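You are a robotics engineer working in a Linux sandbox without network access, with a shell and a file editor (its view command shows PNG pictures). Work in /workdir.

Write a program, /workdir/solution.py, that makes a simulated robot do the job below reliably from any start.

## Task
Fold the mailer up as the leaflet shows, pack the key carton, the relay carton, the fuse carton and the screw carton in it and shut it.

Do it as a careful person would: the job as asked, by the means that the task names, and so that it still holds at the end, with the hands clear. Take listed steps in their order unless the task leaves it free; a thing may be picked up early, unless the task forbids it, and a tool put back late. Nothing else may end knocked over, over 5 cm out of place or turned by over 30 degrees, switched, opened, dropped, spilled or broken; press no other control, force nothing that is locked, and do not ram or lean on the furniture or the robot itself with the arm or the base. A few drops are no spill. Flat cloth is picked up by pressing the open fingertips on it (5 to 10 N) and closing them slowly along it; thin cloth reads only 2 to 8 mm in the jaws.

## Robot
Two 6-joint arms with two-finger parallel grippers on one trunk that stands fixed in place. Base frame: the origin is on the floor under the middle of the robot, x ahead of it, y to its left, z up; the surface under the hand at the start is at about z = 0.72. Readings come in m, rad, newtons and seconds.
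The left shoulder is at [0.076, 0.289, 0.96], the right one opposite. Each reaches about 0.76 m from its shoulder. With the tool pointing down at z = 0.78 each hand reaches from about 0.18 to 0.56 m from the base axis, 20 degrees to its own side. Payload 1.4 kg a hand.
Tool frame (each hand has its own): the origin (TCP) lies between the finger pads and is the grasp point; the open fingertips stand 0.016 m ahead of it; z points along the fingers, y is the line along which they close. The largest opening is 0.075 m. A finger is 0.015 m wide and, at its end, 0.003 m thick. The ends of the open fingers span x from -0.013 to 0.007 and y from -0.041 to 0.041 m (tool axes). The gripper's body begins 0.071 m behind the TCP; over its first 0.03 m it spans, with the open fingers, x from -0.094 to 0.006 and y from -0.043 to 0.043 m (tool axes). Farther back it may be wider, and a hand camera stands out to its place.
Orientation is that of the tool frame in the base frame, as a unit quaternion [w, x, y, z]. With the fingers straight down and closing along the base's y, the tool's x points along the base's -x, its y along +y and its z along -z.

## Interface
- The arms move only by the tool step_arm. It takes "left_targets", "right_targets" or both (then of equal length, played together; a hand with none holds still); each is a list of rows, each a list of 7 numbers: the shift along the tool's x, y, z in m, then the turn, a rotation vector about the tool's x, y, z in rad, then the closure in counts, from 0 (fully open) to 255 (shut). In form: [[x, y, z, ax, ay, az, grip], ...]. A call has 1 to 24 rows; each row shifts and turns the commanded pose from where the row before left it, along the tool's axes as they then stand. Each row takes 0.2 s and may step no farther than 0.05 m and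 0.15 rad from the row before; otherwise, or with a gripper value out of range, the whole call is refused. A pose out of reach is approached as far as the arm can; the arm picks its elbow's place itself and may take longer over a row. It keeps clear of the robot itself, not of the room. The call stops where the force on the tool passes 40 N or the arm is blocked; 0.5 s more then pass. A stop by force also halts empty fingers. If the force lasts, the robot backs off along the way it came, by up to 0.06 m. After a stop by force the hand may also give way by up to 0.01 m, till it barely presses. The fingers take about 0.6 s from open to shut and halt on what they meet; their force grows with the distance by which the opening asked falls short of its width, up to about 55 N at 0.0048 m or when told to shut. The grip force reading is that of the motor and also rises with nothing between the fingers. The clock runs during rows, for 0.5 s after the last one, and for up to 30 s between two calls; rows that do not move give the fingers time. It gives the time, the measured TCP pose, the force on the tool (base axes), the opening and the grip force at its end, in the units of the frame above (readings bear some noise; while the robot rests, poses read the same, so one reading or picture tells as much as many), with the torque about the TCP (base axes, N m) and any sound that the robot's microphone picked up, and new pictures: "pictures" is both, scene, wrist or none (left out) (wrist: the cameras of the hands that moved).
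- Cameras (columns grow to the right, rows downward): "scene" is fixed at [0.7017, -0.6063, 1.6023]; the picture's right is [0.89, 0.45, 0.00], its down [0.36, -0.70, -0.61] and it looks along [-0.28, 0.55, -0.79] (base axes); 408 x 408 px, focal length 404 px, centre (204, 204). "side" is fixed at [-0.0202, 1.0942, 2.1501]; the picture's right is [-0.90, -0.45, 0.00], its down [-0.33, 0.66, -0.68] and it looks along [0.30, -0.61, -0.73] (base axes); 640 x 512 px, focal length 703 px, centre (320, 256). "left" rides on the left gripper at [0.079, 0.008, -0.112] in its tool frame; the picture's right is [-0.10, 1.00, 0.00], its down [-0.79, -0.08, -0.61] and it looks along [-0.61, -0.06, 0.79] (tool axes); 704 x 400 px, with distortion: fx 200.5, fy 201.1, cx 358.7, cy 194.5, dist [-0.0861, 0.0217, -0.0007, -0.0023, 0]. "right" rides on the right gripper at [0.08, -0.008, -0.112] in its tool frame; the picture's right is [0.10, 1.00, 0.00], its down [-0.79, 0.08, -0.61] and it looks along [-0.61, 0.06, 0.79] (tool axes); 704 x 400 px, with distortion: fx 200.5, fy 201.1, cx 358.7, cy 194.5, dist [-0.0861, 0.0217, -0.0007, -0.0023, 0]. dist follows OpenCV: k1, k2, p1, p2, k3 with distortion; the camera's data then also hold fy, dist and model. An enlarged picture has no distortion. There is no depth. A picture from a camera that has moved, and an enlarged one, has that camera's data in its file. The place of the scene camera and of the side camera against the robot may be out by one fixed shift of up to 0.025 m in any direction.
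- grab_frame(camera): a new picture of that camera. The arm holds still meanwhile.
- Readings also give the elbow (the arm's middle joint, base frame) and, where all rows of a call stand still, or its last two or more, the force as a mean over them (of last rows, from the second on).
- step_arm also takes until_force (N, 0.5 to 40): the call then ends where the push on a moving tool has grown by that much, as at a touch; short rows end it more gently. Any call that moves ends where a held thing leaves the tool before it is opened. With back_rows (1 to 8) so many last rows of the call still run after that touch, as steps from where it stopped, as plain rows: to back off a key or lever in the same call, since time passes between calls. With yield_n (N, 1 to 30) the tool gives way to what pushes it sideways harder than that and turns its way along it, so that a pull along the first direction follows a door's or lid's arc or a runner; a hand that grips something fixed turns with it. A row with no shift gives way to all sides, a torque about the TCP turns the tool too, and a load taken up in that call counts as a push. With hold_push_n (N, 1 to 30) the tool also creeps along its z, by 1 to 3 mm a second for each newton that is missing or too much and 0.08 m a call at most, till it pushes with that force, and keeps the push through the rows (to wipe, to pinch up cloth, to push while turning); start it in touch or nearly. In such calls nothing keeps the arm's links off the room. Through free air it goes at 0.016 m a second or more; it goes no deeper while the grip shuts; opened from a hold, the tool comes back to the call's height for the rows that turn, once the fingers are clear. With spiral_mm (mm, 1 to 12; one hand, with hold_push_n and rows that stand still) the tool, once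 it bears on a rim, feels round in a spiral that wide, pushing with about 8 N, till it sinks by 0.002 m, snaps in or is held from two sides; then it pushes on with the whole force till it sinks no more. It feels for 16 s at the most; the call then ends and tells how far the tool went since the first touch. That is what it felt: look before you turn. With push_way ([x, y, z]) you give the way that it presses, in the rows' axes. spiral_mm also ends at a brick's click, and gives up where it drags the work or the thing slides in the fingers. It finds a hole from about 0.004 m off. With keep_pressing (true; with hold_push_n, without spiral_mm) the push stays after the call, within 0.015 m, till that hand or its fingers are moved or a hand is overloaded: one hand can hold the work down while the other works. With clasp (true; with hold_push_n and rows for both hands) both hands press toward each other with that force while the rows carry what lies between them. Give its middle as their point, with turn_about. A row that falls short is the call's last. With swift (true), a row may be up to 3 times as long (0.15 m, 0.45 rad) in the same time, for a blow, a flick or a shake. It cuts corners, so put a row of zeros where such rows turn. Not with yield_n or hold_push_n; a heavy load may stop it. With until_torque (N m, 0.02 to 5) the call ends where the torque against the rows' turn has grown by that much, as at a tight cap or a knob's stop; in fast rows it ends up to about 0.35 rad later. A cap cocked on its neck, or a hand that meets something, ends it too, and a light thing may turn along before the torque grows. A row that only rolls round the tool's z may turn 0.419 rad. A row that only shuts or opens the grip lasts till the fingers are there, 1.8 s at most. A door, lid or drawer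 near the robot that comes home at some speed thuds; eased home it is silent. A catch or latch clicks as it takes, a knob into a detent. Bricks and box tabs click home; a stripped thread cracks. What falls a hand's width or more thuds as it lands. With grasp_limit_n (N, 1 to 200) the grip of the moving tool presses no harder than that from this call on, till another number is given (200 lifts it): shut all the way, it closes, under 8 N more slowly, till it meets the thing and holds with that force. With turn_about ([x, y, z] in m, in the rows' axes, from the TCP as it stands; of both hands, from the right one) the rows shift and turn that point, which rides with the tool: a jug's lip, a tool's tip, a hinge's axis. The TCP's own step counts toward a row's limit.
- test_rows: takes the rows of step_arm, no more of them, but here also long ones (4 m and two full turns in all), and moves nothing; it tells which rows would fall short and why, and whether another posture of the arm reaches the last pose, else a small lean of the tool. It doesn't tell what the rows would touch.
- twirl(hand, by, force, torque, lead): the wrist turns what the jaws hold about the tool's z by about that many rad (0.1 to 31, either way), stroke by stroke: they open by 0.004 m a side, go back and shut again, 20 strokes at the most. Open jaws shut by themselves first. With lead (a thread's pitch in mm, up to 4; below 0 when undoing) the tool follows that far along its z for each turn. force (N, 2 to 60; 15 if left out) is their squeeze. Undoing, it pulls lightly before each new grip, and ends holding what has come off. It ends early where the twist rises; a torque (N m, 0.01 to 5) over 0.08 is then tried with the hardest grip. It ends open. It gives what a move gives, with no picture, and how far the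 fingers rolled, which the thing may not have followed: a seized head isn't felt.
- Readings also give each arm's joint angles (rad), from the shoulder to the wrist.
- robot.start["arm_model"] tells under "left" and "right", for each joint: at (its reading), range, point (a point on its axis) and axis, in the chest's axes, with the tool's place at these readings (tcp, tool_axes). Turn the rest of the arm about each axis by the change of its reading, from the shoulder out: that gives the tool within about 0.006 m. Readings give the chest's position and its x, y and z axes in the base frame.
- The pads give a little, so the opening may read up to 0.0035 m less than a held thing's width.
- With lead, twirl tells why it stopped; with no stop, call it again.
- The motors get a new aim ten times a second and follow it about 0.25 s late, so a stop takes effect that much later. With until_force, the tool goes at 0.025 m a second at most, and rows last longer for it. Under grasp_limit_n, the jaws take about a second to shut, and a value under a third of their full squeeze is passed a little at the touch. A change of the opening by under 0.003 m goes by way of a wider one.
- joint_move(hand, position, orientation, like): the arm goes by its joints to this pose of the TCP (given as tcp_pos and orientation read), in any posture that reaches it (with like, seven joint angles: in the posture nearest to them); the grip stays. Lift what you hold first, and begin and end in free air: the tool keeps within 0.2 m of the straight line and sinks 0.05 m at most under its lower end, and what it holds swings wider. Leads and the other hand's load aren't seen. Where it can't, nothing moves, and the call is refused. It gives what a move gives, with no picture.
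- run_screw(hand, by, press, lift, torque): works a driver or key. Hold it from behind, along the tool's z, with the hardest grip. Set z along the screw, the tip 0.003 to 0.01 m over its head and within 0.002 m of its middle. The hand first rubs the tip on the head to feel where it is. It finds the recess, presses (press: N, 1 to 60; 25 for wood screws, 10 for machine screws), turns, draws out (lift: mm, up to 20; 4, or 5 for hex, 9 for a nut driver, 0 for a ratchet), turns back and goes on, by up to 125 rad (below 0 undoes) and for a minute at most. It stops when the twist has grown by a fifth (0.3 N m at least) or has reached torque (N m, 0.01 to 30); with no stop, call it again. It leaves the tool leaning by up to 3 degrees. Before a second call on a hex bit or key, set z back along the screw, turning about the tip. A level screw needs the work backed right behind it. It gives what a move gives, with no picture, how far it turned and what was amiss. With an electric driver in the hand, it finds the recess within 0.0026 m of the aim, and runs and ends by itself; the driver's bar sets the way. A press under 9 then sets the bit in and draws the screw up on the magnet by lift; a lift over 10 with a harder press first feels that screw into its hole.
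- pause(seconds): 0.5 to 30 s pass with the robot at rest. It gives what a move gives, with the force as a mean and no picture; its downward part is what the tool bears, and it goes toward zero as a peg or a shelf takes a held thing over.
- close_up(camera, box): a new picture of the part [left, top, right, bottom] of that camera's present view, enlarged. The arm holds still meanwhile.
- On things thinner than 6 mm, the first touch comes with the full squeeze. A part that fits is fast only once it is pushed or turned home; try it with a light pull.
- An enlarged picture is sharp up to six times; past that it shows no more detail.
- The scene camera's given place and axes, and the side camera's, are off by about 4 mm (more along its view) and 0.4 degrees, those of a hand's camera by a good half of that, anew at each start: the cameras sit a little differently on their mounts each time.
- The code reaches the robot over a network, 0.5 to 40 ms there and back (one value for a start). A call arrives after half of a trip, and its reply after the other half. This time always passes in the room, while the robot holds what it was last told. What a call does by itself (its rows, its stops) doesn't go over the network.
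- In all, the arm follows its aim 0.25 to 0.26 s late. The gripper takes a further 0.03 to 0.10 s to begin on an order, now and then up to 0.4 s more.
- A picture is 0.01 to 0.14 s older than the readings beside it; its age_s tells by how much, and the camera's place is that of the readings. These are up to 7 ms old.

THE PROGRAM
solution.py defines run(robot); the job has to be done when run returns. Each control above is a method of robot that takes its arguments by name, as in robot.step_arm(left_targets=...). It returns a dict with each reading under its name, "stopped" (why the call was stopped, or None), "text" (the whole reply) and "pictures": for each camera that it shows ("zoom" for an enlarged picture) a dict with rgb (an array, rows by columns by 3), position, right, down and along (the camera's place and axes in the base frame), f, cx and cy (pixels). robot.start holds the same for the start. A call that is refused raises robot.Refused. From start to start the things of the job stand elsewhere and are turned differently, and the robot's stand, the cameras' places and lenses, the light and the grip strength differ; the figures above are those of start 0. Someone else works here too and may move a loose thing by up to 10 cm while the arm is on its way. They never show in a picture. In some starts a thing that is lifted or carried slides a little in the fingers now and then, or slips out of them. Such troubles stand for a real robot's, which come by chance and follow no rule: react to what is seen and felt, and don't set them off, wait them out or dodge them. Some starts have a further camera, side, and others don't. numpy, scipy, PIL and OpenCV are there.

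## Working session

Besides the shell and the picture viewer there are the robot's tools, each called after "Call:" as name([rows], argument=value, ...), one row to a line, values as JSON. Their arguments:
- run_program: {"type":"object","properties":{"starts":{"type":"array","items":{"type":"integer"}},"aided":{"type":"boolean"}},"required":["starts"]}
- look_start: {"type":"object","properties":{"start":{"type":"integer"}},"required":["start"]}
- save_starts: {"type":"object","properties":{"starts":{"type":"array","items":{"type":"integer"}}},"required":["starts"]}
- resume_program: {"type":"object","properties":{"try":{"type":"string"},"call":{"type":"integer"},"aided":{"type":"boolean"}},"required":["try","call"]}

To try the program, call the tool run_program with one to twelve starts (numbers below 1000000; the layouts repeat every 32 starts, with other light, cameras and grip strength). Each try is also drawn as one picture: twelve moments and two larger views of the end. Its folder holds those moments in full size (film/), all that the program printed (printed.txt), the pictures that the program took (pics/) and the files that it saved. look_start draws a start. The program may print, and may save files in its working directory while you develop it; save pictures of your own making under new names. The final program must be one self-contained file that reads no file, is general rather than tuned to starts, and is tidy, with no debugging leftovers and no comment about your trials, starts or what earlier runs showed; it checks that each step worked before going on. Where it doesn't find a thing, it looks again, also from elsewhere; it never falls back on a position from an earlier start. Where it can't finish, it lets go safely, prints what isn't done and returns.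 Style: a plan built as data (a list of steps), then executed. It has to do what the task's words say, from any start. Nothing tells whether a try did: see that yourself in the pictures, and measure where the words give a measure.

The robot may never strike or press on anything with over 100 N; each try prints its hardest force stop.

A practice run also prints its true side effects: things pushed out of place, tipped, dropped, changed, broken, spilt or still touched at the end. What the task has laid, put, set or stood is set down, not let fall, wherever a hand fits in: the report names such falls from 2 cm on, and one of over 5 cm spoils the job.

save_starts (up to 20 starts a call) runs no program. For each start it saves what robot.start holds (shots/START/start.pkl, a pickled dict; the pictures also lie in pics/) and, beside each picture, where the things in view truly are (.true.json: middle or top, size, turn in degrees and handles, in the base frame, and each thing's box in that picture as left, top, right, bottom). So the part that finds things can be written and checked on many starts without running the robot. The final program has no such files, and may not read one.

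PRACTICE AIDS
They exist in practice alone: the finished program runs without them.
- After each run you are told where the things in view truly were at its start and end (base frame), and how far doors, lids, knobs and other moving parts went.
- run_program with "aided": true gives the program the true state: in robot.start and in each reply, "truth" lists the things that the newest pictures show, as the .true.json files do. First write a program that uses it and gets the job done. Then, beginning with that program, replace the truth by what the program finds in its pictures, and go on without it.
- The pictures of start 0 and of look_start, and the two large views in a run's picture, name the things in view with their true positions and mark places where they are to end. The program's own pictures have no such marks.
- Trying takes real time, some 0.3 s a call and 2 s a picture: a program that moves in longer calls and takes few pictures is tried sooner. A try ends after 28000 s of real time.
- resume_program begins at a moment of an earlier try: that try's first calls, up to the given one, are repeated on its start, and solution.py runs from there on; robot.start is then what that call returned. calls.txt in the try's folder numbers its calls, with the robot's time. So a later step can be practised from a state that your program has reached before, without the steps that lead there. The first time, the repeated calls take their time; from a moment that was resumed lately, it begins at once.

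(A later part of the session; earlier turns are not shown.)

Call:
run_program(starts=[97,62,108,74,82,54,93,79,70,71,40,36], aided=true)

```text
start 97: the program ran to its end; ended at 943 s after 505 calls; force stops 0; side effects: none; picture: runs/094_start97/film.png
truly, at the start (base frame, m): mailer middle [0.371, -0.068, 0.721], turned 26.0 degrees; key carton middle [0.3, 0.309, 0.728], turned -125.0 degrees; mailer inside top [0.37, -0.064, 0.723], turned 26.0 degrees; relay carton middle [0.448, 0.264, 0.73], turned 140.0 degrees; fuse carton middle [0.485, -0.236, 0.728], turned 113.0 degrees; screw carton middle [0.416, -0.372, 0.728], turned 98.0 degrees; mailer right lid wing middle [0.395, 0.149, 0.721], turned to 0.0 degrees (shut 90.0, open 0.0); mailer lid middle [0.292, 0.098, 0.721], turned to -0.0 degrees (shut 90.0, open 0.0); mailer tuck flap middle [0.254, 0.177, 0.721], turned to -0.0 degrees (shut 90.0, open 0.0); mailer right back ear middle [0.447, 0.07, 0.721], turned to 0.0 degrees (shut 90.0, open 0.0); mailer back wall middle [0.331, 0.016, 0.721], turned to -0.0 degrees (shut 90.0, open 0.0); mailer left outer wall middle [0.25, -0.126, 0.721], turned to 0.0 degrees (shut 90.0, open 0.0); mailer left front ear middle [0.296, -0.206, 0.721], turned to -0.0 degrees (shut 90.0, open 0.0); mailer left wall top middle [0.218, -0.142, 0.721], turned to 0.0 degrees (shut 90.0, open 0.0); mailer left lid wing middle [0.187, 0.049, 0.721], turned to 0.0 degrees (shut 90.0, open 0.0); mailer right outer wall middle [0.493, -0.01, 0.721], turned to 0.0 degrees (shut 90.0, open 0.0)
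truly, at the end (base frame, m): mailer middle [0.391, -0.007, 0.721], turned -90.0 degrees; key carton middle [0.429, -0.007, 0.731], turned 92.0 degrees; mailer inside top [0.395, -0.007, 0.723], turned -90.0 degrees; relay carton middle [0.38, 0.035, 0.733], turned -90.0 degrees; fuse carton middle [0.381, -0.02, 0.731], turned 0.0 degrees; screw carton middle [0.38, -0.065, 0.731], turned -177.0 degrees; mailer right wall top middle [0.392, -0.107, 0.784], turned to 91.7 degrees (shut 90.0, open 0.0); mailer left wall top middle [0.391, 0.093, 0.784], turned to 92.9 degrees (shut 90.0, open 0.0); mailer right front ear middle [0.357, -0.107, 0.752], turned to 89.6 degrees (shut 90.0, open 0.0); mailer left front ear middle [0.357, 0.093, 0.752], turned to 89.5 degrees (shut 90.0, open 0.0); mailer right outer wall middle [0.392, -0.11, 0.753], turned to 89.6 degrees (shut 90.0, open 0.0); mailer left outer wall middle [0.391, 0.097, 0.753], turned to 89.6 degrees (shut 90.0, open 0.0); mailer right inner wall middle [0.392, -0.103, 0.753], turned to 87.6 degrees (shut 90.0, open 0.0); mailer left inner wall middle [0.391, 0.089, 0.753], turned to 86.5 degrees (shut 90.0, open 0.0); mailer right lid wing middle [0.392, -0.097, 0.759], turned to 94.7 degrees (shut 90.0, open 0.0); mailer left lid wing middle [0.391, 0.08, 0.759], turned to 103.1 degrees (shut 90.0, open 0.0)
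truly, parts that move: mailer right lid wing turns from 90 (shut) to 0 (open) degrees: 0 at the start, -18.3 to 172 on the way, 94.7 at the end; mailer lid turns from 90 (shut) to 0 (open) degrees: -0 at the start, -12.7 to 91 on the way, 91 at the end; mailer tuck flap turns from 90 (shut) to 0 (open) degrees: -0 at the start, -0 to 120.1 on the way, 88.6 at the end; mailer right back ear turns from 90 (shut) to 0 (open) degrees: 0 at the start, -71.7 to 172 on the way, 89.6 at the end; mailer back wall turns from 90 (shut) to 0 (open) degrees: -0 at the start, -0.1 to 160.6 on the way, 90.5 at the end; mailer left outer wall turns from 90 (shut) to 0 (open) degrees: 0 at the start, -0.5 to 90.4 on the way, 89.6 at the end; mailer left front ear turns from 90 (shut) to 0 (open) degrees: -0 at the start, -77.2 to 172 on the way, 89.5 at the end; mailer left wall top turns from 90 (shut) to 0 (open) degrees: 0 at the start, -0.9 to 98.8 on the way, 92.9 at the end
Could not fold the front wall up: the edge slipped from the fingers

start 62: the program ran to its end; ended at 287 s after 161 calls; force stops 0; side effects: kit box is still touched; picture: runs/094_start62/film.png
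truly, at the start (base frame, m): mailer middle [0.455, -0.141, 0.721], turned 12.0 degrees; key carton middle [0.44, 0.34, 0.728], turned 25.0 degrees; mailer inside top [0.454, -0.137, 0.723], turned 12.0 degrees; relay carton middle [0.248, 0.287, 0.73], turned -4.0 degrees; fuse carton middle [0.397, -0.369, 0.728], turned -143.0 degrees; screw carton middle [0.254, -0.314, 0.728], turned -155.0 degrees; mailer left lid wing middle [0.304, 0.017, 0.721], turned to 0.0 degrees (shut 90.0, open 0.0); mailer left back ear middle [0.311, -0.077, 0.721], turned to 0.0 degrees (shut 90.0, open 0.0); mailer lid middle [0.417, 0.04, 0.721], turned to -0.0 degrees (shut 90.0, open 0.0); mailer tuck flap middle [0.4, 0.126, 0.721], turned to -0.0 degrees (shut 90.0, open 0.0); mailer left front ear middle [0.348, -0.256, 0.721], turned to -0.0 degrees (shut 90.0, open 0.0); mailer left wall top middle [0.288, -0.175, 0.721], turned to 0.0 degrees (shut 90.0, open 0.0); mailer back wall middle [0.436, -0.05, 0.721], turned to -0.0 degrees (shut 90.0, open 0.0); mailer left outer wall middle [0.322, -0.168, 0.721], turned to 0.0 degrees (shut 90.0, open 0.0); mailer left inner wall middle [0.255, -0.182, 0.721], turned to 0.0 degrees (shut 90.0, open 0.0); mailer front wall middle [0.473, -0.232, 0.721], turned to 0.0 degrees (shut 90.0, open 0.0)
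truly, at the end (base frame, m): mailer middle [0.408, -0.087, 0.721], turned -86.0 degrees; key carton middle [0.44, 0.34, 0.728], turned 25.0 degrees; mailer inside top [0.412, -0.087, 0.723], turned -86.0 degrees; relay carton middle [0.248, 0.287, 0.73], turned -4.0 degrees; fuse carton middle [0.305, -0.432, 0.728], turned -91.0 degrees; screw carton middle [0.275, -0.509, 0.728], turned -179.0 degrees; mailer left outer wall middle [0.399, 0.047, 0.721], turned to 0.0 degrees (shut 90.0, open 0.0); mailer front wall middle [0.344, -0.091, 0.753], turned to 86.8 degrees (shut 90.0, open 0.0); mailer left front ear middle [0.32, 0.029, 0.751], turned to -38.0 degrees (shut 90.0, open 0.0); mailer left wall top middle [0.396, 0.082, 0.722], turned to 0.0 degrees (shut 90.0, open 0.0); mailer left back ear middle [0.491, 0.046, 0.722], turned to 0.0 degrees (shut 90.0, open 0.0); mailer back wall middle [0.501, -0.081, 0.721], turned to 0.0 degrees (shut 90.0, open 0.0); mailer left inner wall middle [0.394, 0.116, 0.722], turned to 0.0 degrees (shut 90.0, open 0.0); mailer right back ear middle [0.507, -0.208, 0.722], turned to 0.1 degrees (shut 90.0, open 0.0); mailer right lid wing middle [0.6, -0.19, 0.722], turned to 0.2 degrees (shut 90.0, open 0.0); mailer right inner wall middle [0.421, -0.291, 0.722], turned to 0.0 degrees (shut 90.0, open 0.0)
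truly, parts that move: mailer left lid wing turns from 90 (shut) to 0 (open) degrees: 0 at the start, 0 to 0.2 on the way, 0.1 at the end; mailer left back ear turns from 90 (shut) to 0 (open) degrees: 0 at the start, 0 to 0.2 on the way, 0 at the end; mailer lid turns from 90 (shut) to 0 (open) degrees: -0 at the start, -0 to 0.1 on the way, 0 at the end; mailer tuck flap turns from 90 (shut) to 0 (open) degrees: -0 at the start, -0 to 0.1 on the way, 0.1 at the end; mailer left front ear turns from 90 (shut) to 0 (open) degrees: -0 at the start, -76 to 0.1 on the way, -38 at the end; mailer left wall top turns from 90 (shut) to 0 (open) degrees: 0 at the start, 0 to 0 on the way, 0 at the end; mailer back wall turns from 90 (shut) to 0 (open) degrees: -0 at the start, -0.1 to -0 on the way, 0 at the end; mailer left outer wall turns from 90 (shut) to 0 (open) degrees: 0 at the start, 0 to 0 on the way, 0 at the end
Could not lift the back wall: stopped in row 2 (right hand): the arm was blocked (hand on something outside); the commanded pose is now the measured one
Could not lift the back wall: stopped in row 14 (right hand): the arm was blocked (hand on something outside); the commanded pose is now the measured one
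Could not lift the back wall: stopped in row 14 (right hand): the arm was blocked (hand on something outside); the commanded pose is now the measured one

start 108: the program ran to its end; ended at 1021 s after 535 calls; force stops 0; side effects: none; picture: runs/094_start108/film.png
truly, at the start (base frame, m): mailer middle [0.471, -0.148, 0.721], turned -122.0 degrees; key carton middle [0.496, 0.143, 0.728], turned -125.0 degrees; mailer inside top [0.474, -0.15, 0.723], turned -122.0 degrees; relay carton middle [0.604, 0.156, 0.73], turned -108.0 degrees; fuse carton middle [0.513, -0.479, 0.728], turned 66.0 degrees; screw carton middle [0.486, -0.406, 0.728], turned -165.0 degrees; mailer right front ear middle [0.325, -0.207, 0.721], turned to -0.0 degrees (shut 90.0, open 0.0); mailer right wall top middle [0.38, -0.291, 0.721], turned to 0.0 degrees (shut 90.0, open 0.0); mailer right inner wall middle [0.361, -0.32, 0.721], turned to 0.0 degrees (shut 90.0, open 0.0); mailer right outer wall middle [0.398, -0.262, 0.721], turned to 0.0 degrees (shut 90.0, open 0.0); mailer front wall middle [0.392, -0.098, 0.721], turned to 0.0 degrees (shut 90.0, open 0.0); display circuit board middle [0.413, 0.519, 0.738], turned -91.0 degrees; mailer right back ear middle [0.48, -0.305, 0.721], turned to 0.0 degrees (shut 90.0, open 0.0); display circuit board middle [0.491, 0.519, 0.738], turned -89.0 degrees; mailer back wall middle [0.549, -0.198, 0.721], turned to -0.0 degrees (shut 90.0, open 0.0); hold-down bar middle [0.53, 0.408, 0.735], turned -90.0 degrees
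truly, at the end (base frame, m): mailer middle [0.41, -0.01, 0.721], turned -90.0 degrees; mailer inside top [0.414, -0.01, 0.723], turned -90.0 degrees; relay carton middle [0.398, 0.034, 0.733], turned 104.0 degrees; fuse carton middle [0.401, -0.017, 0.731], turned 178.0 degrees; screw carton middle [0.4, -0.061, 0.731], turned -2.0 degrees; mailer right wall top middle [0.409, -0.111, 0.784], turned to 92.0 degrees (shut 90.0, open 0.0); mailer left wall top middle [0.41, 0.09, 0.784], turned to 91.4 degrees (shut 90.0, open 0.0); mailer right front ear middle [0.375, -0.11, 0.752], turned to 89.5 degrees (shut 90.0, open 0.0); mailer right outer wall middle [0.409, -0.114, 0.753], turned to 89.6 degrees (shut 90.0, open 0.0); mailer left front ear middle [0.376, 0.09, 0.752], turned to 89.5 degrees (shut 90.0, open 0.0); mailer left outer wall middle [0.41, 0.093, 0.753], turned to 89.6 degrees (shut 90.0, open 0.0); mailer right inner wall middle [0.409, -0.107, 0.753], turned to 87.3 degrees (shut 90.0, open 0.0); mailer right lid wing middle [0.409, -0.101, 0.759], turned to 94.6 degrees (shut 90.0, open 0.0); mailer left inner wall middle [0.41, 0.086, 0.753], turned to 87.9 degrees (shut 90.0, open 0.0); mailer left lid wing middle [0.41, 0.076, 0.759], turned to 103.2 degrees (shut 90.0, open 0.0); mailer right back ear middle [0.442, -0.111, 0.751], turned to 89.6 degrees (shut 90.0, open 0.0)
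truly, parts that move: mailer right front ear turns from 90 (shut) to 0 (open) degrees: -0 at the start, -75.9 to 172 on the way, 89.5 at the end; mailer right wall top turns from 90 (shut) to 0 (open) degrees: 0 at the start, -0.8 to 98.6 on the way, 92 at the end; mailer right inner wall turns from 90 (shut) to 0 (open) degrees: 0 at the start, 0 to 110.4 on the way, 87.3 at the end; mailer right outer wall turns from 90 (shut) to 0 (open) degrees: 0 at the start, -0.6 to 90.4 on the way, 89.6 at the end; mailer front wall turns from 90 (shut) to 0 (open) degrees: 0 at the start, 0 to 160.7 on the way, 89.1 at the end; mailer right back ear turns from 90 (shut) to 0 (open) degrees: 0 at the start, -74.3 to 172 on the way, 89.6 at the end; mailer back wall turns from 90 (shut) to 0 (open) degrees: -0 at the start, -0.1 to 161.5 on the way, 90.9 at the end; mailer left front ear turns from 90 (shut) to 0 (open) degrees: -0 at the start, -75.9 to 172 on the way, 89.5 at the end
Could not fold the left wing and the tuck flap: a pose was out of reach
Could not get a clear view: stopped in row 2 (left hand): the arm was blocked (arm near the other arm); the commanded pose is now the measured one

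start 74: the program ran to its end; ended at 1018 s after 563 calls; force stops 0; side effects: none; picture: runs/094_start74/film.png
truly, at the start (base frame, m): mailer middle [0.415, -0.019, 0.721], turned -94.0 degrees; key carton middle [0.373, 0.353, 0.728], turned -39.0 degrees; mailer inside top [0.419, -0.019, 0.723], turned -94.0 degrees; relay carton middle [0.602, 0.263, 0.73], turned -55.0 degrees; fuse carton middle [0.545, -0.371, 0.728], turned -46.0 degrees; screw carton middle [0.38, -0.424, 0.728], turned -112.0 degrees; mailer right front ear middle [0.315, -0.14, 0.721], turned to -0.0 degrees (shut 90.0, open 0.0); mailer left front ear middle [0.331, 0.114, 0.721], turned to -0.0 degrees (shut 90.0, open 0.0); mailer front wall middle [0.322, -0.013, 0.721], turned to 0.0 degrees (shut 90.0, open 0.0); mailer right wall top middle [0.404, -0.189, 0.721], turned to 0.0 degrees (shut 90.0, open 0.0); mailer right outer wall middle [0.406, -0.154, 0.721], turned to 0.0 degrees (shut 90.0, open 0.0); mailer right inner wall middle [0.402, -0.223, 0.721], turned to 0.0 degrees (shut 90.0, open 0.0); mailer left outer wall middle [0.423, 0.116, 0.721], turned to 0.0 degrees (shut 90.0, open 0.0); mailer left wall top middle [0.425, 0.151, 0.721], turned to 0.0 degrees (shut 90.0, open 0.0); mailer left inner wall middle [0.427, 0.185, 0.721], turned to 0.0 degrees (shut 90.0, open 0.0); mailer right back ear middle [0.498, -0.152, 0.721], turned to 0.0 degrees (shut 90.0, open 0.0)
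truly, at the end (base frame, m): mailer middle [0.412, -0.007, 0.721], turned -90.0 degrees; key carton middle [0.447, -0.004, 0.731], turned -88.0 degrees; mailer inside top [0.416, -0.007, 0.723], turned -90.0 degrees; relay carton middle [0.395, 0.039, 0.733], turned 91.0 degrees; fuse carton middle [0.399, -0.016, 0.731], turned -179.0 degrees; screw carton middle [0.402, -0.062, 0.731], turned -179.0 degrees; mailer right lid wing middle [0.417, -0.097, 0.818], turned to 94.3 degrees (shut 90.0, open 0.0); mailer left lid wing middle [0.416, 0.08, 0.818], turned to 103.1 degrees (shut 90.0, open 0.0); mailer right wall top middle [0.413, -0.107, 0.784], turned to 92.9 degrees (shut 90.0, open 0.0); mailer left wall top middle [0.411, 0.093, 0.784], turned to 92.7 degrees (shut 90.0, open 0.0); mailer right outer wall middle [0.413, -0.111, 0.753], turned to 89.6 degrees (shut 90.0, open 0.0); mailer left outer wall middle [0.411, 0.096, 0.753], turned to 89.6 degrees (shut 90.0, open 0.0); mailer right front ear middle [0.379, -0.107, 0.751], turned to 89.6 degrees (shut 90.0, open 0.0); mailer left front ear middle [0.378, 0.093, 0.751], turned to 89.6 degrees (shut 90.0, open 0.0); mailer right inner wall middle [0.413, -0.103, 0.753], turned to 86.4 degrees (shut 90.0, open 0.0); mailer left inner wall middle [0.411, 0.089, 0.753], turned to 86.6 degrees (shut 90.0, open 0.0)
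truly, parts that move: mailer right front ear turns from 90 (shut) to 0 (open) degrees: -0 at the start, -69.2 to 172 on the way, 89.6 at the end; mailer left front ear turns from 90 (shut) to 0 (open) degrees: -0 at the start, -69.2 to 171.9 on the way, 89.6 at the end; mailer front wall turns from 90 (shut) to 0 (open) degrees: 0 at the start, 0 to 159.4 on the way, 91.2 at the end; mailer right wall top turns from 90 (shut) to 0 (open) degrees: 0 at the start, -0.6 to 99.3 on the way, 92.9 at the end; mailer right outer wall turns from 90 (shut) to 0 (open) degrees: 0 at the start, -0.8 to 90.4 on the way, 89.6 at the end; mailer right inner wall turns from 90 (shut) to 0 (open) degrees: 0 at the start, -0.2 to 109.6 on the way, 86.4 at the end; mailer left outer wall turns from 90 (shut) to 0 (open) degrees: 0 at the start, -1.4 to 90.8 on the way, 89.6 at the end; mailer left wall top turns from 90 (shut) to 0 (open) degrees: 0 at the start, -0.8 to 99.1 on the way, 92.7 at the end
Could not fold the front wall up: the edge slipped from the fingers
Could not lift the back wall: the edge slipped from the fingers
Could not lift the back wall: stopped in row 14 (right hand): the arm was blocked (hand on something outside); the commanded pose is now the measured one
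Could not swing the lid down: the lid does not come down
Could not fold the left wing and the tuck flap: the lid panel stands at 37 degrees
Could not fold the left wing and the tuck flap: the lid panel stands at 36 degrees
Could not fold the left wing and the tuck flap: the lid panel stands at 36 degrees

start 82: the program ran to its end; ended at 454 s after 235 calls; force stops 1, the hardest at 40 N; side effects: kit box is still touched; picture: runs/094_start82/film.png
truly, at the start (base frame, m): mailer middle [0.308, -0.212, 0.721], turned -132.0 degrees; key carton middle [0.381, 0.232, 0.728], turned -131.0 degrees; mailer inside top [0.311, -0.215, 0.723], turned -132.0 degrees; relay carton middle [0.352, 0.069, 0.73], turned 161.0 degrees; fuse carton middle [0.233, -0.535, 0.728], turned 101.0 degrees; screw carton middle [0.265, -0.446, 0.728], turned 13.0 degrees; mailer left front ear middle [0.325, -0.056, 0.721], turned to -0.0 degrees (shut 90.0, open 0.0); mailer right back ear middle [0.292, -0.368, 0.721], turned to 0.0 degrees (shut 90.0, open 0.0); mailer right lid wing middle [0.37, -0.422, 0.721], turned to 0.0 degrees (shut 90.0, open 0.0); mailer front wall middle [0.239, -0.151, 0.721], turned to 0.0 degrees (shut 90.0, open 0.0); mailer right wall top middle [0.195, -0.339, 0.721], turned to 0.0 degrees (shut 90.0, open 0.0); mailer right outer wall middle [0.219, -0.313, 0.721], turned to 0.0 degrees (shut 90.0, open 0.0); mailer left outer wall middle [0.398, -0.112, 0.721], turned to 0.0 degrees (shut 90.0, open 0.0); mailer right inner wall middle [0.173, -0.365, 0.721], turned to 0.0 degrees (shut 90.0, open 0.0); mailer left wall top middle [0.422, -0.086, 0.721], turned to 0.0 degrees (shut 90.0, open 0.0); mailer lid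 middle [0.446, -0.335, 0.721], turned to -0.0 degrees (shut 90.0, open 0.0)
truly, at the end (base frame, m): mailer middle [0.407, -0.13, 0.721], turned -86.0 degrees; key carton middle [0.401, -0.513, 0.728], turned 180.0 degrees; mailer inside top [0.411, -0.13, 0.723], turned -86.0 degrees; relay carton middle [0.452, 0.307, 0.73], turned 1.0 degrees; fuse carton middle [0.233, -0.535, 0.728], turned 101.0 degrees; screw carton middle [0.307, -0.571, 0.728], turned 0.0 degrees; mailer left outer wall middle [0.398, 0.004, 0.722], turned to 0.1 degrees (shut 90.0, open 0.0); mailer front wall middle [0.343, -0.135, 0.753], turned to 85.5 degrees (shut 90.0, open 0.0); mailer left front ear middle [0.319, -0.014, 0.75], turned to -36.0 degrees (shut 90.0, open 0.0); mailer left wall top middle [0.396, 0.039, 0.722], turned to 0.0 degrees (shut 90.0, open 0.0); mailer left back ear middle [0.486, 0.002, 0.737], turned to 0.1 degrees (shut 90.0, open 0.0); mailer back wall middle [0.496, -0.125, 0.738], turned to 31.3 degrees (shut 90.0, open 0.0); mailer left inner wall middle [0.394, 0.073, 0.722], turned to -0.0 degrees (shut 90.0, open 0.0); mailer left lid wing middle [0.567, -0.004, 0.786], turned to 0.0 degrees (shut 90.0, open 0.0); mailer right front ear middle [0.335, -0.257, 0.75], turned to -36.0 degrees (shut 90.0, open 0.0); mailer lid middle [0.573, -0.119, 0.786], turned to 0.2 degrees (shut 90.0, open 0.0)
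truly, parts that move: mailer left front ear turns from 90 (shut) to 0 (open) degrees: -0 at the start, -63.9 to 0.4 on the way, -36 at the end; mailer right back ear turns from 90 (shut) to 0 (open) degrees: 0 at the start, -0.2 to 0.1 on the way, 0.1 at the end; mailer right lid wing turns from 90 (shut) to 0 (open) degrees: 0 at the start, 0 to 33.1 on the way, 14.3 at the end; mailer front wall turns from 90 (shut) to 0 (open) degrees: 0 at the start, 0 to 157.8 on the way, 85.5 at the end; mailer right wall top turns from 90 (shut) to 0 (open) degrees: 0 at the start, 0 to 0.1 on the way, 0 at the end; mailer right outer wall turns from 90 (shut) to 0 (open) degrees: 0 at the start, -0.1 to 0.8 on the way, 0 at the end; mailer left outer wall turns from 90 (shut) to 0 (open) degrees: 0 at the start, 0 to 0.4 on the way, 0.1 at the end; mailer right inner wall turns from 90 (shut) to 0 (open) degrees: 0 at the start, 0 to 0.1 on the way, 0 at the end
Could not clear the way of the key carton: a pose was out of reach
Could not fold the front wall up: stopped in row 1 (right hand): the force on the tool passed its limit at 40 N (the readings are from after the stop); the commanded pose is now the measured one
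Could not lift the back wall: stopped in row 14 (right hand): the arm was blocked (hand on something outside); the commanded pose is now the measured one
Could not lift the back wall: stopped in row 14 (right hand): the arm was blocked (hand on something outside); the commanded pose is now the measured one
Could not lift the back wall: the mailer is not seen
Could not get a clear view: the mailer is not seen
Could not get a clear view: the mailer is not seen
Could not get a clear view: the mailer is not seen

start 54: the program ran to its end; ended at 954 s after 506 calls; force stops 0; side effects: none; picture: runs/094_start54/film.png
truly, at the start (base frame, m): mailer middle [0.328, -0.035, 0.721], turned -109.0 degrees; key carton middle [0.324, 0.315, 0.728], turned -84.0 degrees; mailer inside top [0.332, -0.036, 0.723], turned -109.0 degrees; relay carton middle [0.47, 0.214, 0.73], turned -179.0 degrees; fuse carton middle [0.32, -0.379, 0.728], turned 5.0 degrees; screw carton middle [0.441, -0.327, 0.728], turned 173.0 degrees; mailer right back ear middle [0.374, -0.185, 0.721], turned to 0.0 degrees (shut 90.0, open 0.0); mailer left front ear middle [0.283, 0.116, 0.721], turned to -0.0 degrees (shut 90.0, open 0.0); mailer left outer wall middle [0.372, 0.093, 0.721], turned to 0.0 degrees (shut 90.0, open 0.0); mailer left wall top middle [0.383, 0.126, 0.721], turned to 0.0 degrees (shut 90.0, open 0.0); mailer right outer wall middle [0.285, -0.162, 0.721], turned to 0.0 degrees (shut 90.0, open 0.0); mailer right wall top middle [0.274, -0.195, 0.721], turned to 0.0 degrees (shut 90.0, open 0.0); mailer left inner wall middle [0.394, 0.159, 0.721], turned to 0.0 degrees (shut 90.0, open 0.0); mailer right inner wall middle [0.263, -0.228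, 0.721], turned to 0.0 degrees (shut 90.0, open 0.0); mailer right lid wing middle [0.467, -0.204, 0.721], turned to 0.0 degrees (shut 90.0, open 0.0); mailer front wall middle [0.241, -0.005, 0.721], turned to 0.0 degrees (shut 90.0, open 0.0)
truly, at the end (base frame, m): mailer middle [0.395, -0.001, 0.721], turned -89.0 degrees; key carton middle [0.437, -0.002, 0.731], turned 94.0 degrees; mailer inside top [0.399, -0.001, 0.723], turned -89.0 degrees; relay carton middle [0.384, 0.041, 0.733], turned 90.0 degrees; fuse carton middle [0.387, -0.008, 0.731], turned -1.0 degrees; screw carton middle [0.382, -0.055, 0.731], turned -179.0 degrees; mailer right wall top middle [0.396, -0.101, 0.784], turned to 92.6 degrees (shut 90.0, open 0.0); mailer left wall top middle [0.394, 0.1, 0.785], turned to 88.7 degrees (shut 90.0, open 0.0); mailer right outer wall middle [0.396, -0.104, 0.753], turned to 89.6 degrees (shut 90.0, open 0.0); mailer right front ear middle [0.361, -0.101, 0.752], turned to 89.5 degrees (shut 90.0, open 0.0); mailer left front ear middle [0.359, 0.099, 0.752], turned to 89.5 degrees (shut 90.0, open 0.0); mailer left outer wall middle [0.394, 0.103, 0.753], turned to 89.6 degrees (shut 90.0, open 0.0); mailer right inner wall middle [0.396, -0.097, 0.753], turned to 86.8 degrees (shut 90.0, open 0.0); mailer right lid wing middle [0.396, -0.091, 0.759], turned to 95.3 degrees (shut 90.0, open 0.0); mailer left inner wall middle [0.394, 0.096, 0.754], turned to 90.6 degrees (shut 90.0, open 0.0); mailer left lid wing middle [0.394, 0.086, 0.759], turned to 103.0 degrees (shut 90.0, open 0.0)
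truly, parts that move: mailer right back ear turns from 90 (shut) to 0 (open) degrees: 0 at the start, -58.4 to 172 on the way, 89.6 at the end; mailer left front ear turns from 90 (shut) to 0 (open) degrees: -0 at the start, -76.1 to 171.9 on the way, 89.5 at the end; mailer left outer wall turns from 90 (shut) to 0 (open) degrees: 0 at the start, -1.6 to 90.4 on the way, 89.6 at the end; mailer left wall top turns from 90 (shut) to 0 (open) degrees: 0 at the start, -0.8 to 99.1 on the way, 88.7 at the end; mailer right outer wall turns from 90 (shut) to 0 (open) degrees: 0 at the start, 0 to 90.4 on the way, 89.6 at the end; mailer right wall top turns from 90 (shut) to 0 (open) degrees: 0 at the start, -0.7 to 98.9 on the way, 92.6 at the end; mailer left inner wall turns from 90 (shut) to 0 (open) degrees: 0 at the start, 0 to 111.4 on the way, 90.6 at the end; mailer right inner wall turns from 90 (shut) to 0 (open) degrees: 0 at the start, 0 to 111.4 on the way, 86.8 at the end
Could not lift the back wall: stopped in row 11 (right hand): the arm was blocked (hand on something outside); the commanded pose is now the measured one

start 93: the program ran to its end; ended at 64 s after 58 calls; force stops 0; side effects: none; picture: runs/094_start93/film.png
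truly, at the start (base frame, m): mailer middle [0.379, -0.306, 0.721], turned -109.0 degrees; key carton middle [0.363, 0.286, 0.728], turned 148.0 degrees; mailer inside top [0.383, -0.307, 0.723], turned -109.0 degrees; relay carton middle [0.222, 0.209, 0.73], turned 162.0 degrees; fuse carton middle [0.329, -0.036, 0.728], turned 135.0 degrees; screw carton middle [0.231, -0.27, 0.728], turned 50.0 degrees; mailer left front ear middle [0.335, -0.155, 0.721], turned to -0.0 degrees (shut 90.0, open 0.0); mailer front wall middle [0.291, -0.275, 0.721], turned to 0.0 degrees (shut 90.0, open 0.0); mailer left inner wall middle [0.447, -0.113, 0.721], turned to 0.0 degrees (shut 90.0, open 0.0); mailer left wall top middle [0.435, -0.145, 0.721], turned to 0.0 degrees (shut 90.0, open 0.0); mailer left outer wall middle [0.424, -0.178, 0.721], turned to 0.0 degrees (shut 90.0, open 0.0); mailer right front ear middle [0.25, -0.395, 0.721], turned to -0.0 degrees (shut 90.0, open 0.0); mailer back wall middle [0.467, -0.336, 0.721], turned to -0.0 degrees (shut 90.0, open 0.0); mailer left back ear middle [0.508, -0.216, 0.721], turned to 0.0 degrees (shut 90.0, open 0.0); mailer right outer wall middle [0.334, -0.433, 0.721], turned to 0.0 degrees (shut 90.0, open 0.0); mailer right wall top middle [0.323, -0.466, 0.721], turned to 0.0 degrees (shut 90.0, open 0.0)
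truly, at the end (base frame, m): mailer middle [0.379, -0.306, 0.721], turned -109.0 degrees; key carton middle [0.363, 0.286, 0.728], turned 148.0 degrees; mailer inside top [0.383, -0.307, 0.723], turned -109.0 degrees; relay carton middle [0.222, 0.209, 0.73], turned 162.0 degrees; fuse carton middle [0.329, -0.036, 0.728], turned 135.0 degrees; screw carton middle [0.231, -0.27, 0.728], turned 50.0 degrees; mailer front wall middle [0.291, -0.275, 0.721], turned to 0.0 degrees (shut 90.0, open 0.0); mailer back wall middle [0.467, -0.336, 0.721], turned to -0.0 degrees (shut 90.0, open 0.0); mailer left outer wall middle [0.424, -0.178, 0.721], turned to 0.0 degrees (shut 90.0, open 0.0); mailer right outer wall middle [0.334, -0.433, 0.721], turned to 0.0 degrees (shut 90.0, open 0.0); mailer left front ear middle [0.335, -0.155, 0.721], turned to -0.0 degrees (shut 90.0, open 0.0); mailer right front ear middle [0.25, -0.395, 0.721], turned to -0.0 degrees (shut 90.0, open 0.0); mailer left back ear middle [0.508, -0.216, 0.721], turned to 0.0 degrees (shut 90.0, open 0.0); mailer left wall top middle [0.435, -0.145, 0.721], turned to 0.0 degrees (shut 90.0, open 0.0); mailer right back ear middle [0.423, -0.456, 0.721], turned to 0.0 degrees (shut 90.0, open 0.0); mailer right wall top middle [0.323, -0.466, 0.721], turned to 0.0 degrees (shut 90.0, open 0.0)
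truly, parts that move: mailer left front ear turns from 90 (shut) to 0 (open) degrees: -0 at the start, -0 to -0 on the way, -0 at the end; mailer front wall turns from 90 (shut) to 0 (open) degrees: 0 at the start, 0 to 0 on the way, 0 at the end; mailer left inner wall turns from 90 (shut) to 0 (open) degrees: 0 at the start, 0 to 0 on the way, 0 at the end; mailer left wall top turns from 90 (shut) to 0 (open) degrees: 0 at the start, 0 to 0 on the way, 0 at the end; mailer left outer wall turns from 90 (shut) to 0 (open) degrees: 0 at the start, 0 to 0 on the way, 0 at the end; mailer right front ear turns from 90 (shut) to 0 (open) degrees: -0 at the start, -0 to -0 on the way, -0 at the end; mailer back wall turns from 90 (shut) to 0 (open) degrees: -0 at the start, -0 to -0 on the way, -0 at the end; mailer left back ear turns from 90 (shut) to 0 (open) degrees: 0 at the start, 0 to 0 on the way, 0 at the end
Could not find the mailer and the cartons: the blank was not seen well enough
Could not find the mailer and the cartons: a pose was out of reach
Could not get a clear view: a pose was out of reach
Could not find the mailer and the cartons: stopped in row 14 (left hand): the arm was blocked (arm near the other arm); the commanded pose is now the measured one

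start 79: the program ran to its end; ended at 949 s after 523 calls; force stops 0; side effects: none; picture: runs/094_start79/film.png
truly, at the start (base frame, m): mailer middle [0.357, -0.035, 0.721], turned -78.0 degrees; key carton middle [0.498, 0.245, 0.728], turned -33.0 degrees; mailer inside top [0.361, -0.034, 0.723], turned -78.0 degrees; relay carton middle [0.553, 0.352, 0.73], turned 73.0 degrees; fuse carton middle [0.618, -0.274, 0.728], turned -126.0 degrees; screw carton middle [0.532, -0.245, 0.728], turned -4.0 degrees; mailer left wall top middle [0.323, 0.132, 0.721], turned to 0.0 degrees (shut 90.0, open 0.0); mailer left outer wall middle [0.33, 0.097, 0.721], turned to 0.0 degrees (shut 90.0, open 0.0); mailer left back ear middle [0.421, 0.108, 0.721], turned to 0.0 degrees (shut 90.0, open 0.0); mailer left inner wall middle [0.316, 0.165, 0.721], turned to 0.0 degrees (shut 90.0, open 0.0); mailer left front ear middle [0.242, 0.072, 0.721], turned to -0.0 degrees (shut 90.0, open 0.0); mailer left lid wing middle [0.515, 0.116, 0.721], turned to 0.0 degrees (shut 90.0, open 0.0); mailer back wall middle [0.448, -0.016, 0.721], turned to -0.0 degrees (shut 90.0, open 0.0); scrap tray middle [0.38, -0.565, 0.735], turned -90.0 degrees; mailer front wall middle [0.266, -0.053, 0.721], turned to 0.0 degrees (shut 90.0, open 0.0); mailer lid middle [0.538, 0.002, 0.721], turned to -0.0 degrees (shut 90.0, open 0.0)
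truly, at the end (base frame, m): mailer middle [0.378, 0.006, 0.721], turned -89.0 degrees; key carton middle [0.416, 0.011, 0.731], turned -85.0 degrees; mailer inside top [0.382, 0.006, 0.723], turned -89.0 degrees; relay carton middle [0.365, 0.052, 0.733], turned -89.0 degrees; fuse carton middle [0.368, -0.005, 0.731], turned 1.0 degrees; screw carton middle [0.367, -0.046, 0.731], turned 1.0 degrees; mailer right wall top middle [0.379, -0.094, 0.784], turned to 91.6 degrees (shut 90.0, open 0.0); mailer left wall top middle [0.376, 0.107, 0.784], turned to 92.0 degrees (shut 90.0, open 0.0); mailer right front ear middle [0.345, -0.094, 0.752], turned to 89.5 degrees (shut 90.0, open 0.0); mailer right outer wall middle [0.379, -0.097, 0.753], turned to 89.6 degrees (shut 90.0, open 0.0); mailer left front ear middle [0.342, 0.106, 0.752], turned to 89.6 degrees (shut 90.0, open 0.0); mailer left outer wall middle [0.376, 0.11, 0.753], turned to 89.6 degrees (shut 90.0, open 0.0); mailer right inner wall middle [0.379, -0.09, 0.753], turned to 87.8 degrees (shut 90.0, open 0.0); mailer right lid wing middle [0.379, -0.084, 0.759], turned to 94.5 degrees (shut 90.0, open 0.0); mailer left inner wall middle [0.376, 0.103, 0.753], turned to 87.4 degrees (shut 90.0, open 0.0); mailer left lid wing middle [0.376, 0.093, 0.759], turned to 103.1 degrees (shut 90.0, open 0.0)
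truly, parts that move: mailer left wall top turns from 90 (shut) to 0 (open) degrees: 0 at the start, -0.9 to 98.6 on the way, 92 at the end; mailer left outer wall turns from 90 (shut) to 0 (open) degrees: 0 at the start, -1.2 to 90.4 on the way, 89.6 at the end; mailer left back ear turns from 90 (shut) to 0 (open) degrees: 0 at the start, -35.8 to 165.5 on the way, 90 at the end; mailer left inner wall turns from 90 (shut) to 0 (open) degrees: 0 at the start, 0 to 108.2 on the way, 87.4 at the end; mailer left front ear turns from 90 (shut) to 0 (open) degrees: -0 at the start, -76.2 to 172 on the way, 89.6 at the end; mailer left lid wing turns from 90 (shut) to 0 (open) degrees: 0 at the start, 0 to 172 on the way, 103.1 at the end; mailer back wall turns from 90 (shut) to 0 (open) degrees: -0 at the start, -0.1 to 160.5 on the way, 91.2 at the end; mailer front wall turns from 90 (shut) to 0 (open) degrees: 0 at the start, 0 to 160.8 on the way, 89.1 at the end
Could not pack the relay carton: the relay carton was missed
Could not fold the right wing: a pose was out of reach
Could not get a clear view: a pose was out of reach
Could not get a clear view: a pose was out of reach

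start 70: the program ran to its end; ended at 977 s after 534 calls; force stops 1, the hardest at 40 N; side effects: none; picture: runs/094_start70/film.png
truly, at the start (base frame, m): mailer middle [0.478, 0.012, 0.721], turned -132.0 degrees; key carton middle [0.561, 0.252, 0.728], turned 180.0 degrees; mailer inside top [0.481, 0.009, 0.723], turned -132.0 degrees; relay carton middle [0.445, 0.27, 0.73], turned 63.0 degrees; fuse carton middle [0.384, -0.325, 0.728], turned -68.0 degrees; screw carton middle [0.448, -0.25, 0.728], turned -49.0 degrees; mailer right inner wall middle [0.343, -0.141, 0.721], turned to 0.0 degrees (shut 90.0, open 0.0); mailer right wall top middle [0.365, -0.116, 0.721], turned to 0.0 degrees (shut 90.0, open 0.0); mailer right outer wall middle [0.388, -0.089, 0.721], turned to 0.0 degrees (shut 90.0, open 0.0); mailer right front ear middle [0.325, -0.023, 0.721], turned to -0.0 degrees (shut 90.0, open 0.0); mailer front wall middle [0.409, 0.073, 0.721], turned to 0.0 degrees (shut 90.0, open 0.0); mailer left front ear middle [0.494, 0.168, 0.721], turned to -0.0 degrees (shut 90.0, open 0.0); mailer right back ear middle [0.462, -0.145, 0.721], turned to 0.0 degrees (shut 90.0, open 0.0); mailer left outer wall middle [0.568, 0.113, 0.721], turned to 0.0 degrees (shut 90.0, open 0.0); mailer left wall top middle [0.591, 0.139, 0.721], turned to 0.0 degrees (shut 90.0, open 0.0); mailer back wall middle [0.548, -0.05, 0.721], turned to -0.0 degrees (shut 90.0, open 0.0)
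truly, at the end (base frame, m): mailer middle [0.41, -0.01, 0.721], turned -91.0 degrees; key carton middle [0.447, -0.009, 0.731], turned 90.0 degrees; relay carton middle [0.399, 0.034, 0.733], turned -92.0 degrees; mailer left wall top middle [0.413, 0.09, 0.784], turned to 92.3 degrees (shut 90.0, open 0.0); mailer right wall top middle [0.408, -0.11, 0.784], turned to 92.0 degrees (shut 90.0, open 0.0); mailer left front ear middle [0.378, 0.091, 0.752], turned to 89.5 degrees (shut 90.0, open 0.0); mailer right outer wall middle [0.408, -0.114, 0.753], turned to 89.6 degrees (shut 90.0, open 0.0); mailer left outer wall middle [0.413, 0.093, 0.753], turned to 89.6 degrees (shut 90.0, open 0.0); mailer right front ear middle [0.374, -0.11, 0.752], turned to 89.5 degrees (shut 90.0, open 0.0); mailer right inner wall middle [0.408, -0.107, 0.753], turned to 87.3 degrees (shut 90.0, open 0.0); mailer left inner wall middle [0.412, 0.086, 0.753], turned to 87.0 degrees (shut 90.0, open 0.0); mailer right lid wing middle [0.409, -0.1, 0.759], turned to 95.1 degrees (shut 90.0, open 0.0); mailer left lid wing middle [0.413, 0.076, 0.759], turned to 103.2 degrees (shut 90.0, open 0.0); mailer right back ear middle [0.442, -0.111, 0.751], turned to 89.6 degrees (shut 90.0, open 0.0); mailer left back ear middle [0.446, 0.089, 0.751], turned to 89.6 degrees (shut 90.0, open 0.0); mailer lid middle [0.411, -0.01, 0.782], turned to 91.2 degrees (shut 90.0, open 0.0)
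truly, parts that move: mailer right inner wall turns from 90 (shut) to 0 (open) degrees: 0 at the start, 0 to 111 on the way, 87.3 at the end; mailer right wall top turns from 90 (shut) to 0 (open) degrees: 0 at the start, -0.7 to 99.2 on the way, 92 at the end; mailer right outer wall turns from 90 (shut) to 0 (open) degrees: 0 at the start, -0.8 to 90.4 on the way, 89.6 at the end; mailer right front ear turns from 90 (shut) to 0 (open) degrees: -0 at the start, -75.4 to 172 on the way, 89.5 at the end; mailer front wall turns from 90 (shut) to 0 (open) degrees: 0 at the start, -0.1 to 160.6 on the way, 89 at the end; mailer left front ear turns from 90 (shut) to 0 (open) degrees: -0 at the start, -75.4 to 172 on the way, 89.5 at the end; mailer right back ear turns from 90 (shut) to 0 (open) degrees: 0 at the start, -72.4 to 172 on the way, 89.6 at the end; mailer left outer wall turns from 90 (shut) to 0 (open) degrees: 0 at the start, -0.6 to 90.4 on the way, 89.6 at the end
Could not fold the front wall up: stopped in row 1 (right hand): the force on the tool passed its limit at 40 N (the readings are from after the stop); the commanded pose is now the measured one
Could not press the lid shut: the lid panel stands at 97 degrees
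Could not fold the left wing and the tuck flap: the lid panel stands at 97 degrees
Could not fold the left wing and the tuck flap: the lid panel stands at 94 degrees
Could not fold the left wing and the tuck flap: the lid panel stands at 93 degrees

start 71: the program ran to its end; ended at 931 s after 497 calls; force stops 0; side effects: none; picture: runs/094_start71/film.png
truly, at the start (base frame, m): mailer middle [0.376, -0.102, 0.721], turned -134.0 degrees; key carton middle [0.401, 0.208, 0.728], turned -137.0 degrees; mailer inside top [0.378, -0.104, 0.723], turned -134.0 degrees; relay carton middle [0.229, 0.207, 0.73], turned -106.0 degrees; fuse carton middle [0.34, -0.528, 0.728], turned -3.0 degrees; screw carton middle [0.334, -0.367, 0.728], turned 134.0 degrees; mailer front wall middle [0.309, -0.037, 0.721], turned to 0.0 degrees (shut 90.0, open 0.0); mailer left front ear middle [0.4, 0.054, 0.721], turned to -0.0 degrees (shut 90.0, open 0.0); mailer right back ear middle [0.352, -0.257, 0.721], turned to 0.0 degrees (shut 90.0, open 0.0); mailer right outer wall middle [0.281, -0.198, 0.721], turned to 0.0 degrees (shut 90.0, open 0.0); mailer right wall top middle [0.257, -0.223, 0.721], turned to 0.0 degrees (shut 90.0, open 0.0); mailer right inner wall middle [0.233, -0.247, 0.721], turned to 0.0 degrees (shut 90.0, open 0.0); mailer right front ear middle [0.221, -0.128, 0.721], turned to -0.0 degrees (shut 90.0, open 0.0); mailer right lid wing middle [0.427, -0.314, 0.721], turned to 0.0 degrees (shut 90.0, open 0.0); mailer back wall middle [0.442, -0.167, 0.721], turned to -0.0 degrees (shut 90.0, open 0.0); mailer left outer wall middle [0.47, -0.005, 0.721], turned to 0.0 degrees (shut 90.0, open 0.0)
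truly, at the end (base frame, m): mailer middle [0.369, -0.016, 0.721], turned -88.0 degrees; key carton middle [0.407, -0.013, 0.731], turned 92.0 degrees; mailer inside top [0.373, -0.016, 0.723], turned -88.0 degrees; relay carton middle [0.357, 0.026, 0.733], turned 93.0 degrees; fuse carton middle [0.36, -0.021, 0.731], turned -178.0 degrees; screw carton middle [0.36, -0.069, 0.731], turned -175.0 degrees; mailer left wall top middle [0.364, 0.084, 0.784], turned to 91.9 degrees (shut 90.0, open 0.0); mailer right wall top middle [0.373, -0.116, 0.784], turned to 92.2 degrees (shut 90.0, open 0.0); mailer left outer wall middle [0.364, 0.087, 0.753], turned to 89.6 degrees (shut 90.0, open 0.0); mailer right front ear middle [0.338, -0.118, 0.752], turned to 89.5 degrees (shut 90.0, open 0.0); mailer right outer wall middle [0.373, -0.12, 0.753], turned to 89.6 degrees (shut 90.0, open 0.0); mailer left front ear middle [0.33, 0.082, 0.752], turned to 89.6 degrees (shut 90.0, open 0.0); mailer left inner wall middle [0.364, 0.08, 0.753], turned to 87.4 degrees (shut 90.0, open 0.0); mailer right inner wall middle [0.373, -0.112, 0.753], turned to 87.1 degrees (shut 90.0, open 0.0); mailer right lid wing middle [0.373, -0.106, 0.759], turned to 95.2 degrees (shut 90.0, open 0.0); mailer left lid wing middle [0.365, 0.07, 0.759], turned to 103.3 degrees (shut 90.0, open 0.0)
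truly, parts that move: mailer front wall turns from 90 (shut) to 0 (open) degrees: 0 at the start, 0 to 160.6 on the way, 89.1 at the end; mailer left front ear turns from 90 (shut) to 0 (open) degrees: -0 at the start, -75.6 to 172 on the way, 89.6 at the end; mailer right back ear turns from 90 (shut) to 0 (open) degrees: 0 at the start, -74.5 to 172 on the way, 89.6 at the end; mailer right outer wall turns from 90 (shut) to 0 (open) degrees: 0 at the start, -1.5 to 90.4 on the way, 89.6 at the end; mailer right wall top turns from 90 (shut) to 0 (open) degrees: 0 at the start, -0.8 to 98.9 on the way, 92.2 at the end; mailer right inner wall turns from 90 (shut) to 0 (open) degrees: 0 at the start, 0 to 110.7 on the way, 87.1 at the end; mailer right front ear turns from 90 (shut) to 0 (open) degrees: -0 at the start, -75.6 to 172 on the way, 89.5 at the end; mailer right lid wing turns from 90 (shut) to 0 (open) degrees: 0 at the start, -17.9 to 172 on the way, 95.2 at the end
Could not fold the left wing and the tuck flap: a pose was out of reach

start 40: the program ran to its end; ended at 971 s after 537 calls; force stops 0; side effects: none; picture: runs/094_start40/film.png
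truly, at the start (base frame, m): mailer middle [0.404, -0.093, 0.721], turned -116.0 degrees; key carton middle [0.381, 0.209, 0.728], turned -159.0 degrees; mailer inside top [0.408, -0.095, 0.723], turned -116.0 degrees; relay carton middle [0.285, 0.107, 0.73], turned -124.0 degrees; fuse carton middle [0.358, -0.458, 0.728], turned 35.0 degrees; screw carton middle [0.452, -0.43, 0.728], turned 23.0 degrees; mailer left front ear middle [0.377, 0.061, 0.721], turned to -0.0 degrees (shut 90.0, open 0.0); mailer front wall middle [0.321, -0.053, 0.721], turned to 0.0 degrees (shut 90.0, open 0.0); mailer left outer wall middle [0.463, 0.028, 0.721], turned to 0.0 degrees (shut 90.0, open 0.0); mailer left wall top middle [0.478, 0.059, 0.721], turned to 0.0 degrees (shut 90.0, open 0.0); mailer left inner wall middle [0.493, 0.09, 0.721], turned to 0.0 degrees (shut 90.0, open 0.0); mailer right wall top middle [0.33, -0.246, 0.721], turned to 0.0 degrees (shut 90.0, open 0.0); mailer right inner wall middle [0.315, -0.277, 0.721], turned to 0.0 degrees (shut 90.0, open 0.0); mailer right outer wall middle [0.345, -0.215, 0.721], turned to 0.0 degrees (shut 90.0, open 0.0); mailer left back ear middle [0.542, -0.019, 0.721], turned to 0.0 degrees (shut 90.0, open 0.0); mailer right front ear middle [0.266, -0.168, 0.721], turned to -0.0 degrees (shut 90.0, open 0.0)
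truly, at the end (base frame, m): mailer middle [0.382, -0.005, 0.721], turned -91.0 degrees; key carton middle [0.419, -0.006, 0.731], turned 91.0 degrees; mailer inside top [0.386, -0.006, 0.723], turned -91.0 degrees; relay carton middle [0.369, 0.035, 0.733], turned 89.0 degrees; fuse carton middle [0.371, -0.019, 0.731], turned 179.0 degrees; screw carton middle [0.371, -0.062, 0.731], turned -2.0 degrees; mailer left wall top middle [0.384, 0.095, 0.784], turned to 92.3 degrees (shut 90.0, open 0.0); mailer right wall top middle [0.38, -0.106, 0.784], turned to 92.0 degrees (shut 90.0, open 0.0); mailer left front ear middle [0.35, 0.095, 0.752], turned to 89.5 degrees (shut 90.0, open 0.0); mailer left outer wall middle [0.384, 0.098, 0.753], turned to 89.6 degrees (shut 90.0, open 0.0); mailer right outer wall middle [0.38, -0.109, 0.753], turned to 89.6 degrees (shut 90.0, open 0.0); mailer right front ear middle [0.346, -0.105, 0.752], turned to 89.5 degrees (shut 90.0, open 0.0); mailer left inner wall middle [0.384, 0.091, 0.753], turned to 87.0 degrees (shut 90.0, open 0.0); mailer right inner wall middle [0.38, -0.102, 0.753], turned to 87.3 degrees (shut 90.0, open 0.0); mailer right lid wing middle [0.381, -0.096, 0.759], turned to 94.6 degrees (shut 90.0, open 0.0); mailer left lid wing middle [0.384, 0.081, 0.759], turned to 103.2 degrees (shut 90.0, open 0.0)
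truly, parts that move: mailer left front ear turns from 90 (shut) to 0 (open) degrees: -0 at the start, -75.4 to 172 on the way, 89.5 at the end; mailer front wall turns from 90 (shut) to 0 (open) degrees: 0 at the start, 0 to 160.6 on the way, 89 at the end; mailer left outer wall turns from 90 (shut) to 0 (open) degrees: 0 at the start, -0.8 to 90.7 on the way, 89.6 at the end; mailer left wall top turns from 90 (shut) to 0 (open) degrees: 0 at the start, -0.8 to 98.4 on the way, 92.3 at the end; mailer left inner wall turns from 90 (shut) to 0 (open) degrees: 0 at the start, 0 to 106.2 on the way, 87 at the end; mailer right wall top turns from 90 (shut) to 0 (open) degrees: 0 at the start, -0.8 to 99.5 on the way, 92 at the end; mailer right inner wall turns from 90 (shut) to 0 (open) degrees: 0 at the start, -0.1 to 110.6 on the way, 87.3 at the end; mailer right outer wall turns from 90 (shut) to 0 (open) degrees: 0 at the start, -0.4 to 90.4 on the way, 89.6 at the end
Could not pack the screw carton: stopped in row 1 (right hand): the held thing left the tool; the commanded pose is now the measured one

start 36: the program ran to its end; ended at 936 s after 518 calls; force stops 0; side effects: none; picture: runs/094_start36/film.png
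truly, at the start (base frame, m): mailer middle [0.416, -0.079, 0.721], turned -95.0 degrees; key carton middle [0.417, 0.318, 0.728], turned -143.0 degrees; mailer inside top [0.42, -0.079, 0.723], turned -95.0 degrees; relay carton middle [0.53, 0.238, 0.73], turned -26.0 degrees; fuse carton middle [0.547, -0.324, 0.728], turned 35.0 degrees; screw carton middle [0.354, -0.48, 0.728], turned -142.0 degrees; scrap tray middle [0.43, -0.615, 0.735], turned -90.0 degrees; mailer left front ear middle [0.335, 0.056, 0.721], turned to -0.0 degrees (shut 90.0, open 0.0); mailer left wall top middle [0.43, 0.091, 0.721], turned to 0.0 degrees (shut 90.0, open 0.0); mailer left outer wall middle [0.427, 0.056, 0.721], turned to 0.0 degrees (shut 90.0, open 0.0); mailer left inner wall middle [0.433, 0.125, 0.721], turned to 0.0 degrees (shut 90.0, open 0.0); mailer front wall middle [0.323, -0.071, 0.721], turned to 0.0 degrees (shut 90.0, open 0.0); probe block middle [0.45, -0.831, 0.747], turned -90.0 degrees; guard plate middle [0.45, -0.85, 0.757], turned -90.0 degrees; mailer right inner wall middle [0.399, -0.282, 0.721], turned to 0.0 degrees (shut 90.0, open 0.0); mailer left back ear middle [0.518, 0.041, 0.721], turned to 0.0 degrees (shut 90.0, open 0.0)
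truly, at the end (base frame, m): mailer middle [0.378, -0.021, 0.721], turned -91.0 degrees; key carton middle [0.419, -0.016, 0.731], turned 90.0 degrees; mailer inside top [0.382, -0.021, 0.723], turned -91.0 degrees; relay carton middle [0.369, 0.029, 0.733], turned 88.0 degrees; fuse carton middle [0.368, -0.026, 0.731], turned 176.0 degrees; screw carton middle [0.368, -0.073, 0.731], turned -4.0 degrees; mailer right wall top middle [0.376, -0.121, 0.784], turned to 92.2 degrees (shut 90.0, open 0.0); mailer right lid wing middle [0.414, -0.112, 0.845], turned to 94.3 degrees (shut 90.0, open 0.0); mailer left lid wing middle [0.423, 0.085, 0.845], turned to 50.4 degrees (shut 90.0, open 0.0); mailer left wall top middle [0.38, 0.079, 0.785], turned to 81.4 degrees (shut 90.0, open 0.0); mailer right outer wall middle [0.376, -0.125, 0.753], turned to 89.6 degrees (shut 90.0, open 0.0); mailer right inner wall middle [0.376, -0.117, 0.753], turned to 87.1 degrees (shut 90.0, open 0.0); mailer right back ear middle [0.41, -0.122, 0.751], turned to 89.6 degrees (shut 90.0, open 0.0); mailer left outer wall middle [0.38, 0.082, 0.753], turned to 89.6 degrees (shut 90.0, open 0.0); mailer left front ear middle [0.346, 0.08, 0.752], turned to 89.5 degrees (shut 90.0, open 0.0); mailer left inner wall middle [0.38, 0.075, 0.755], turned to 97.8 degrees (shut 90.0, open 0.0)
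truly, parts that move: mailer left front ear turns from 90 (shut) to 0 (open) degrees: -0 at the start, -77.2 to 172 on the way, 89.5 at the end; mailer left wall top turns from 90 (shut) to 0 (open) degrees: 0 at the start, -0.7 to 99.2 on the way, 81.4 at the end; mailer left outer wall turns from 90 (shut) to 0 (open) degrees: 0 at the start, -2.6 to 91.1 on the way, 89.6 at the end; mailer left inner wall turns from 90 (shut) to 0 (open) degrees: 0 at the start, 0 to 111.3 on the way, 97.8 at the end; mailer front wall turns from 90 (shut) to 0 (open) degrees: 0 at the start, 0 to 161 on the way, 89.2 at the end; mailer right inner wall turns from 90 (shut) to 0 (open) degrees: 0 at the start, 0 to 111.5 on the way, 87.1 at the end; mailer left back ear turns from 90 (shut) to 0 (open) degrees: 0 at the start, -76.1 to 172 on the way, 89.6 at the end; mailer right outer wall turns from 90 (shut) to 0 (open) degrees: 0 at the start, -0.7 to 90.4 on the way, 89.6 at the end
Could not fold the left wing and the tuck flap: a pose was out of reach
Could not get a clear view: stopped in row 2 (left hand): the arm was blocked (arm near the other arm); the commanded pose is now the measured one
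Could not fold the left wing and the tuck flap: a pose was out of reach
Could not fold the left wing and the tuck flap: a pose was out of reach
Could not get a clear view: a pose was out of reach
```

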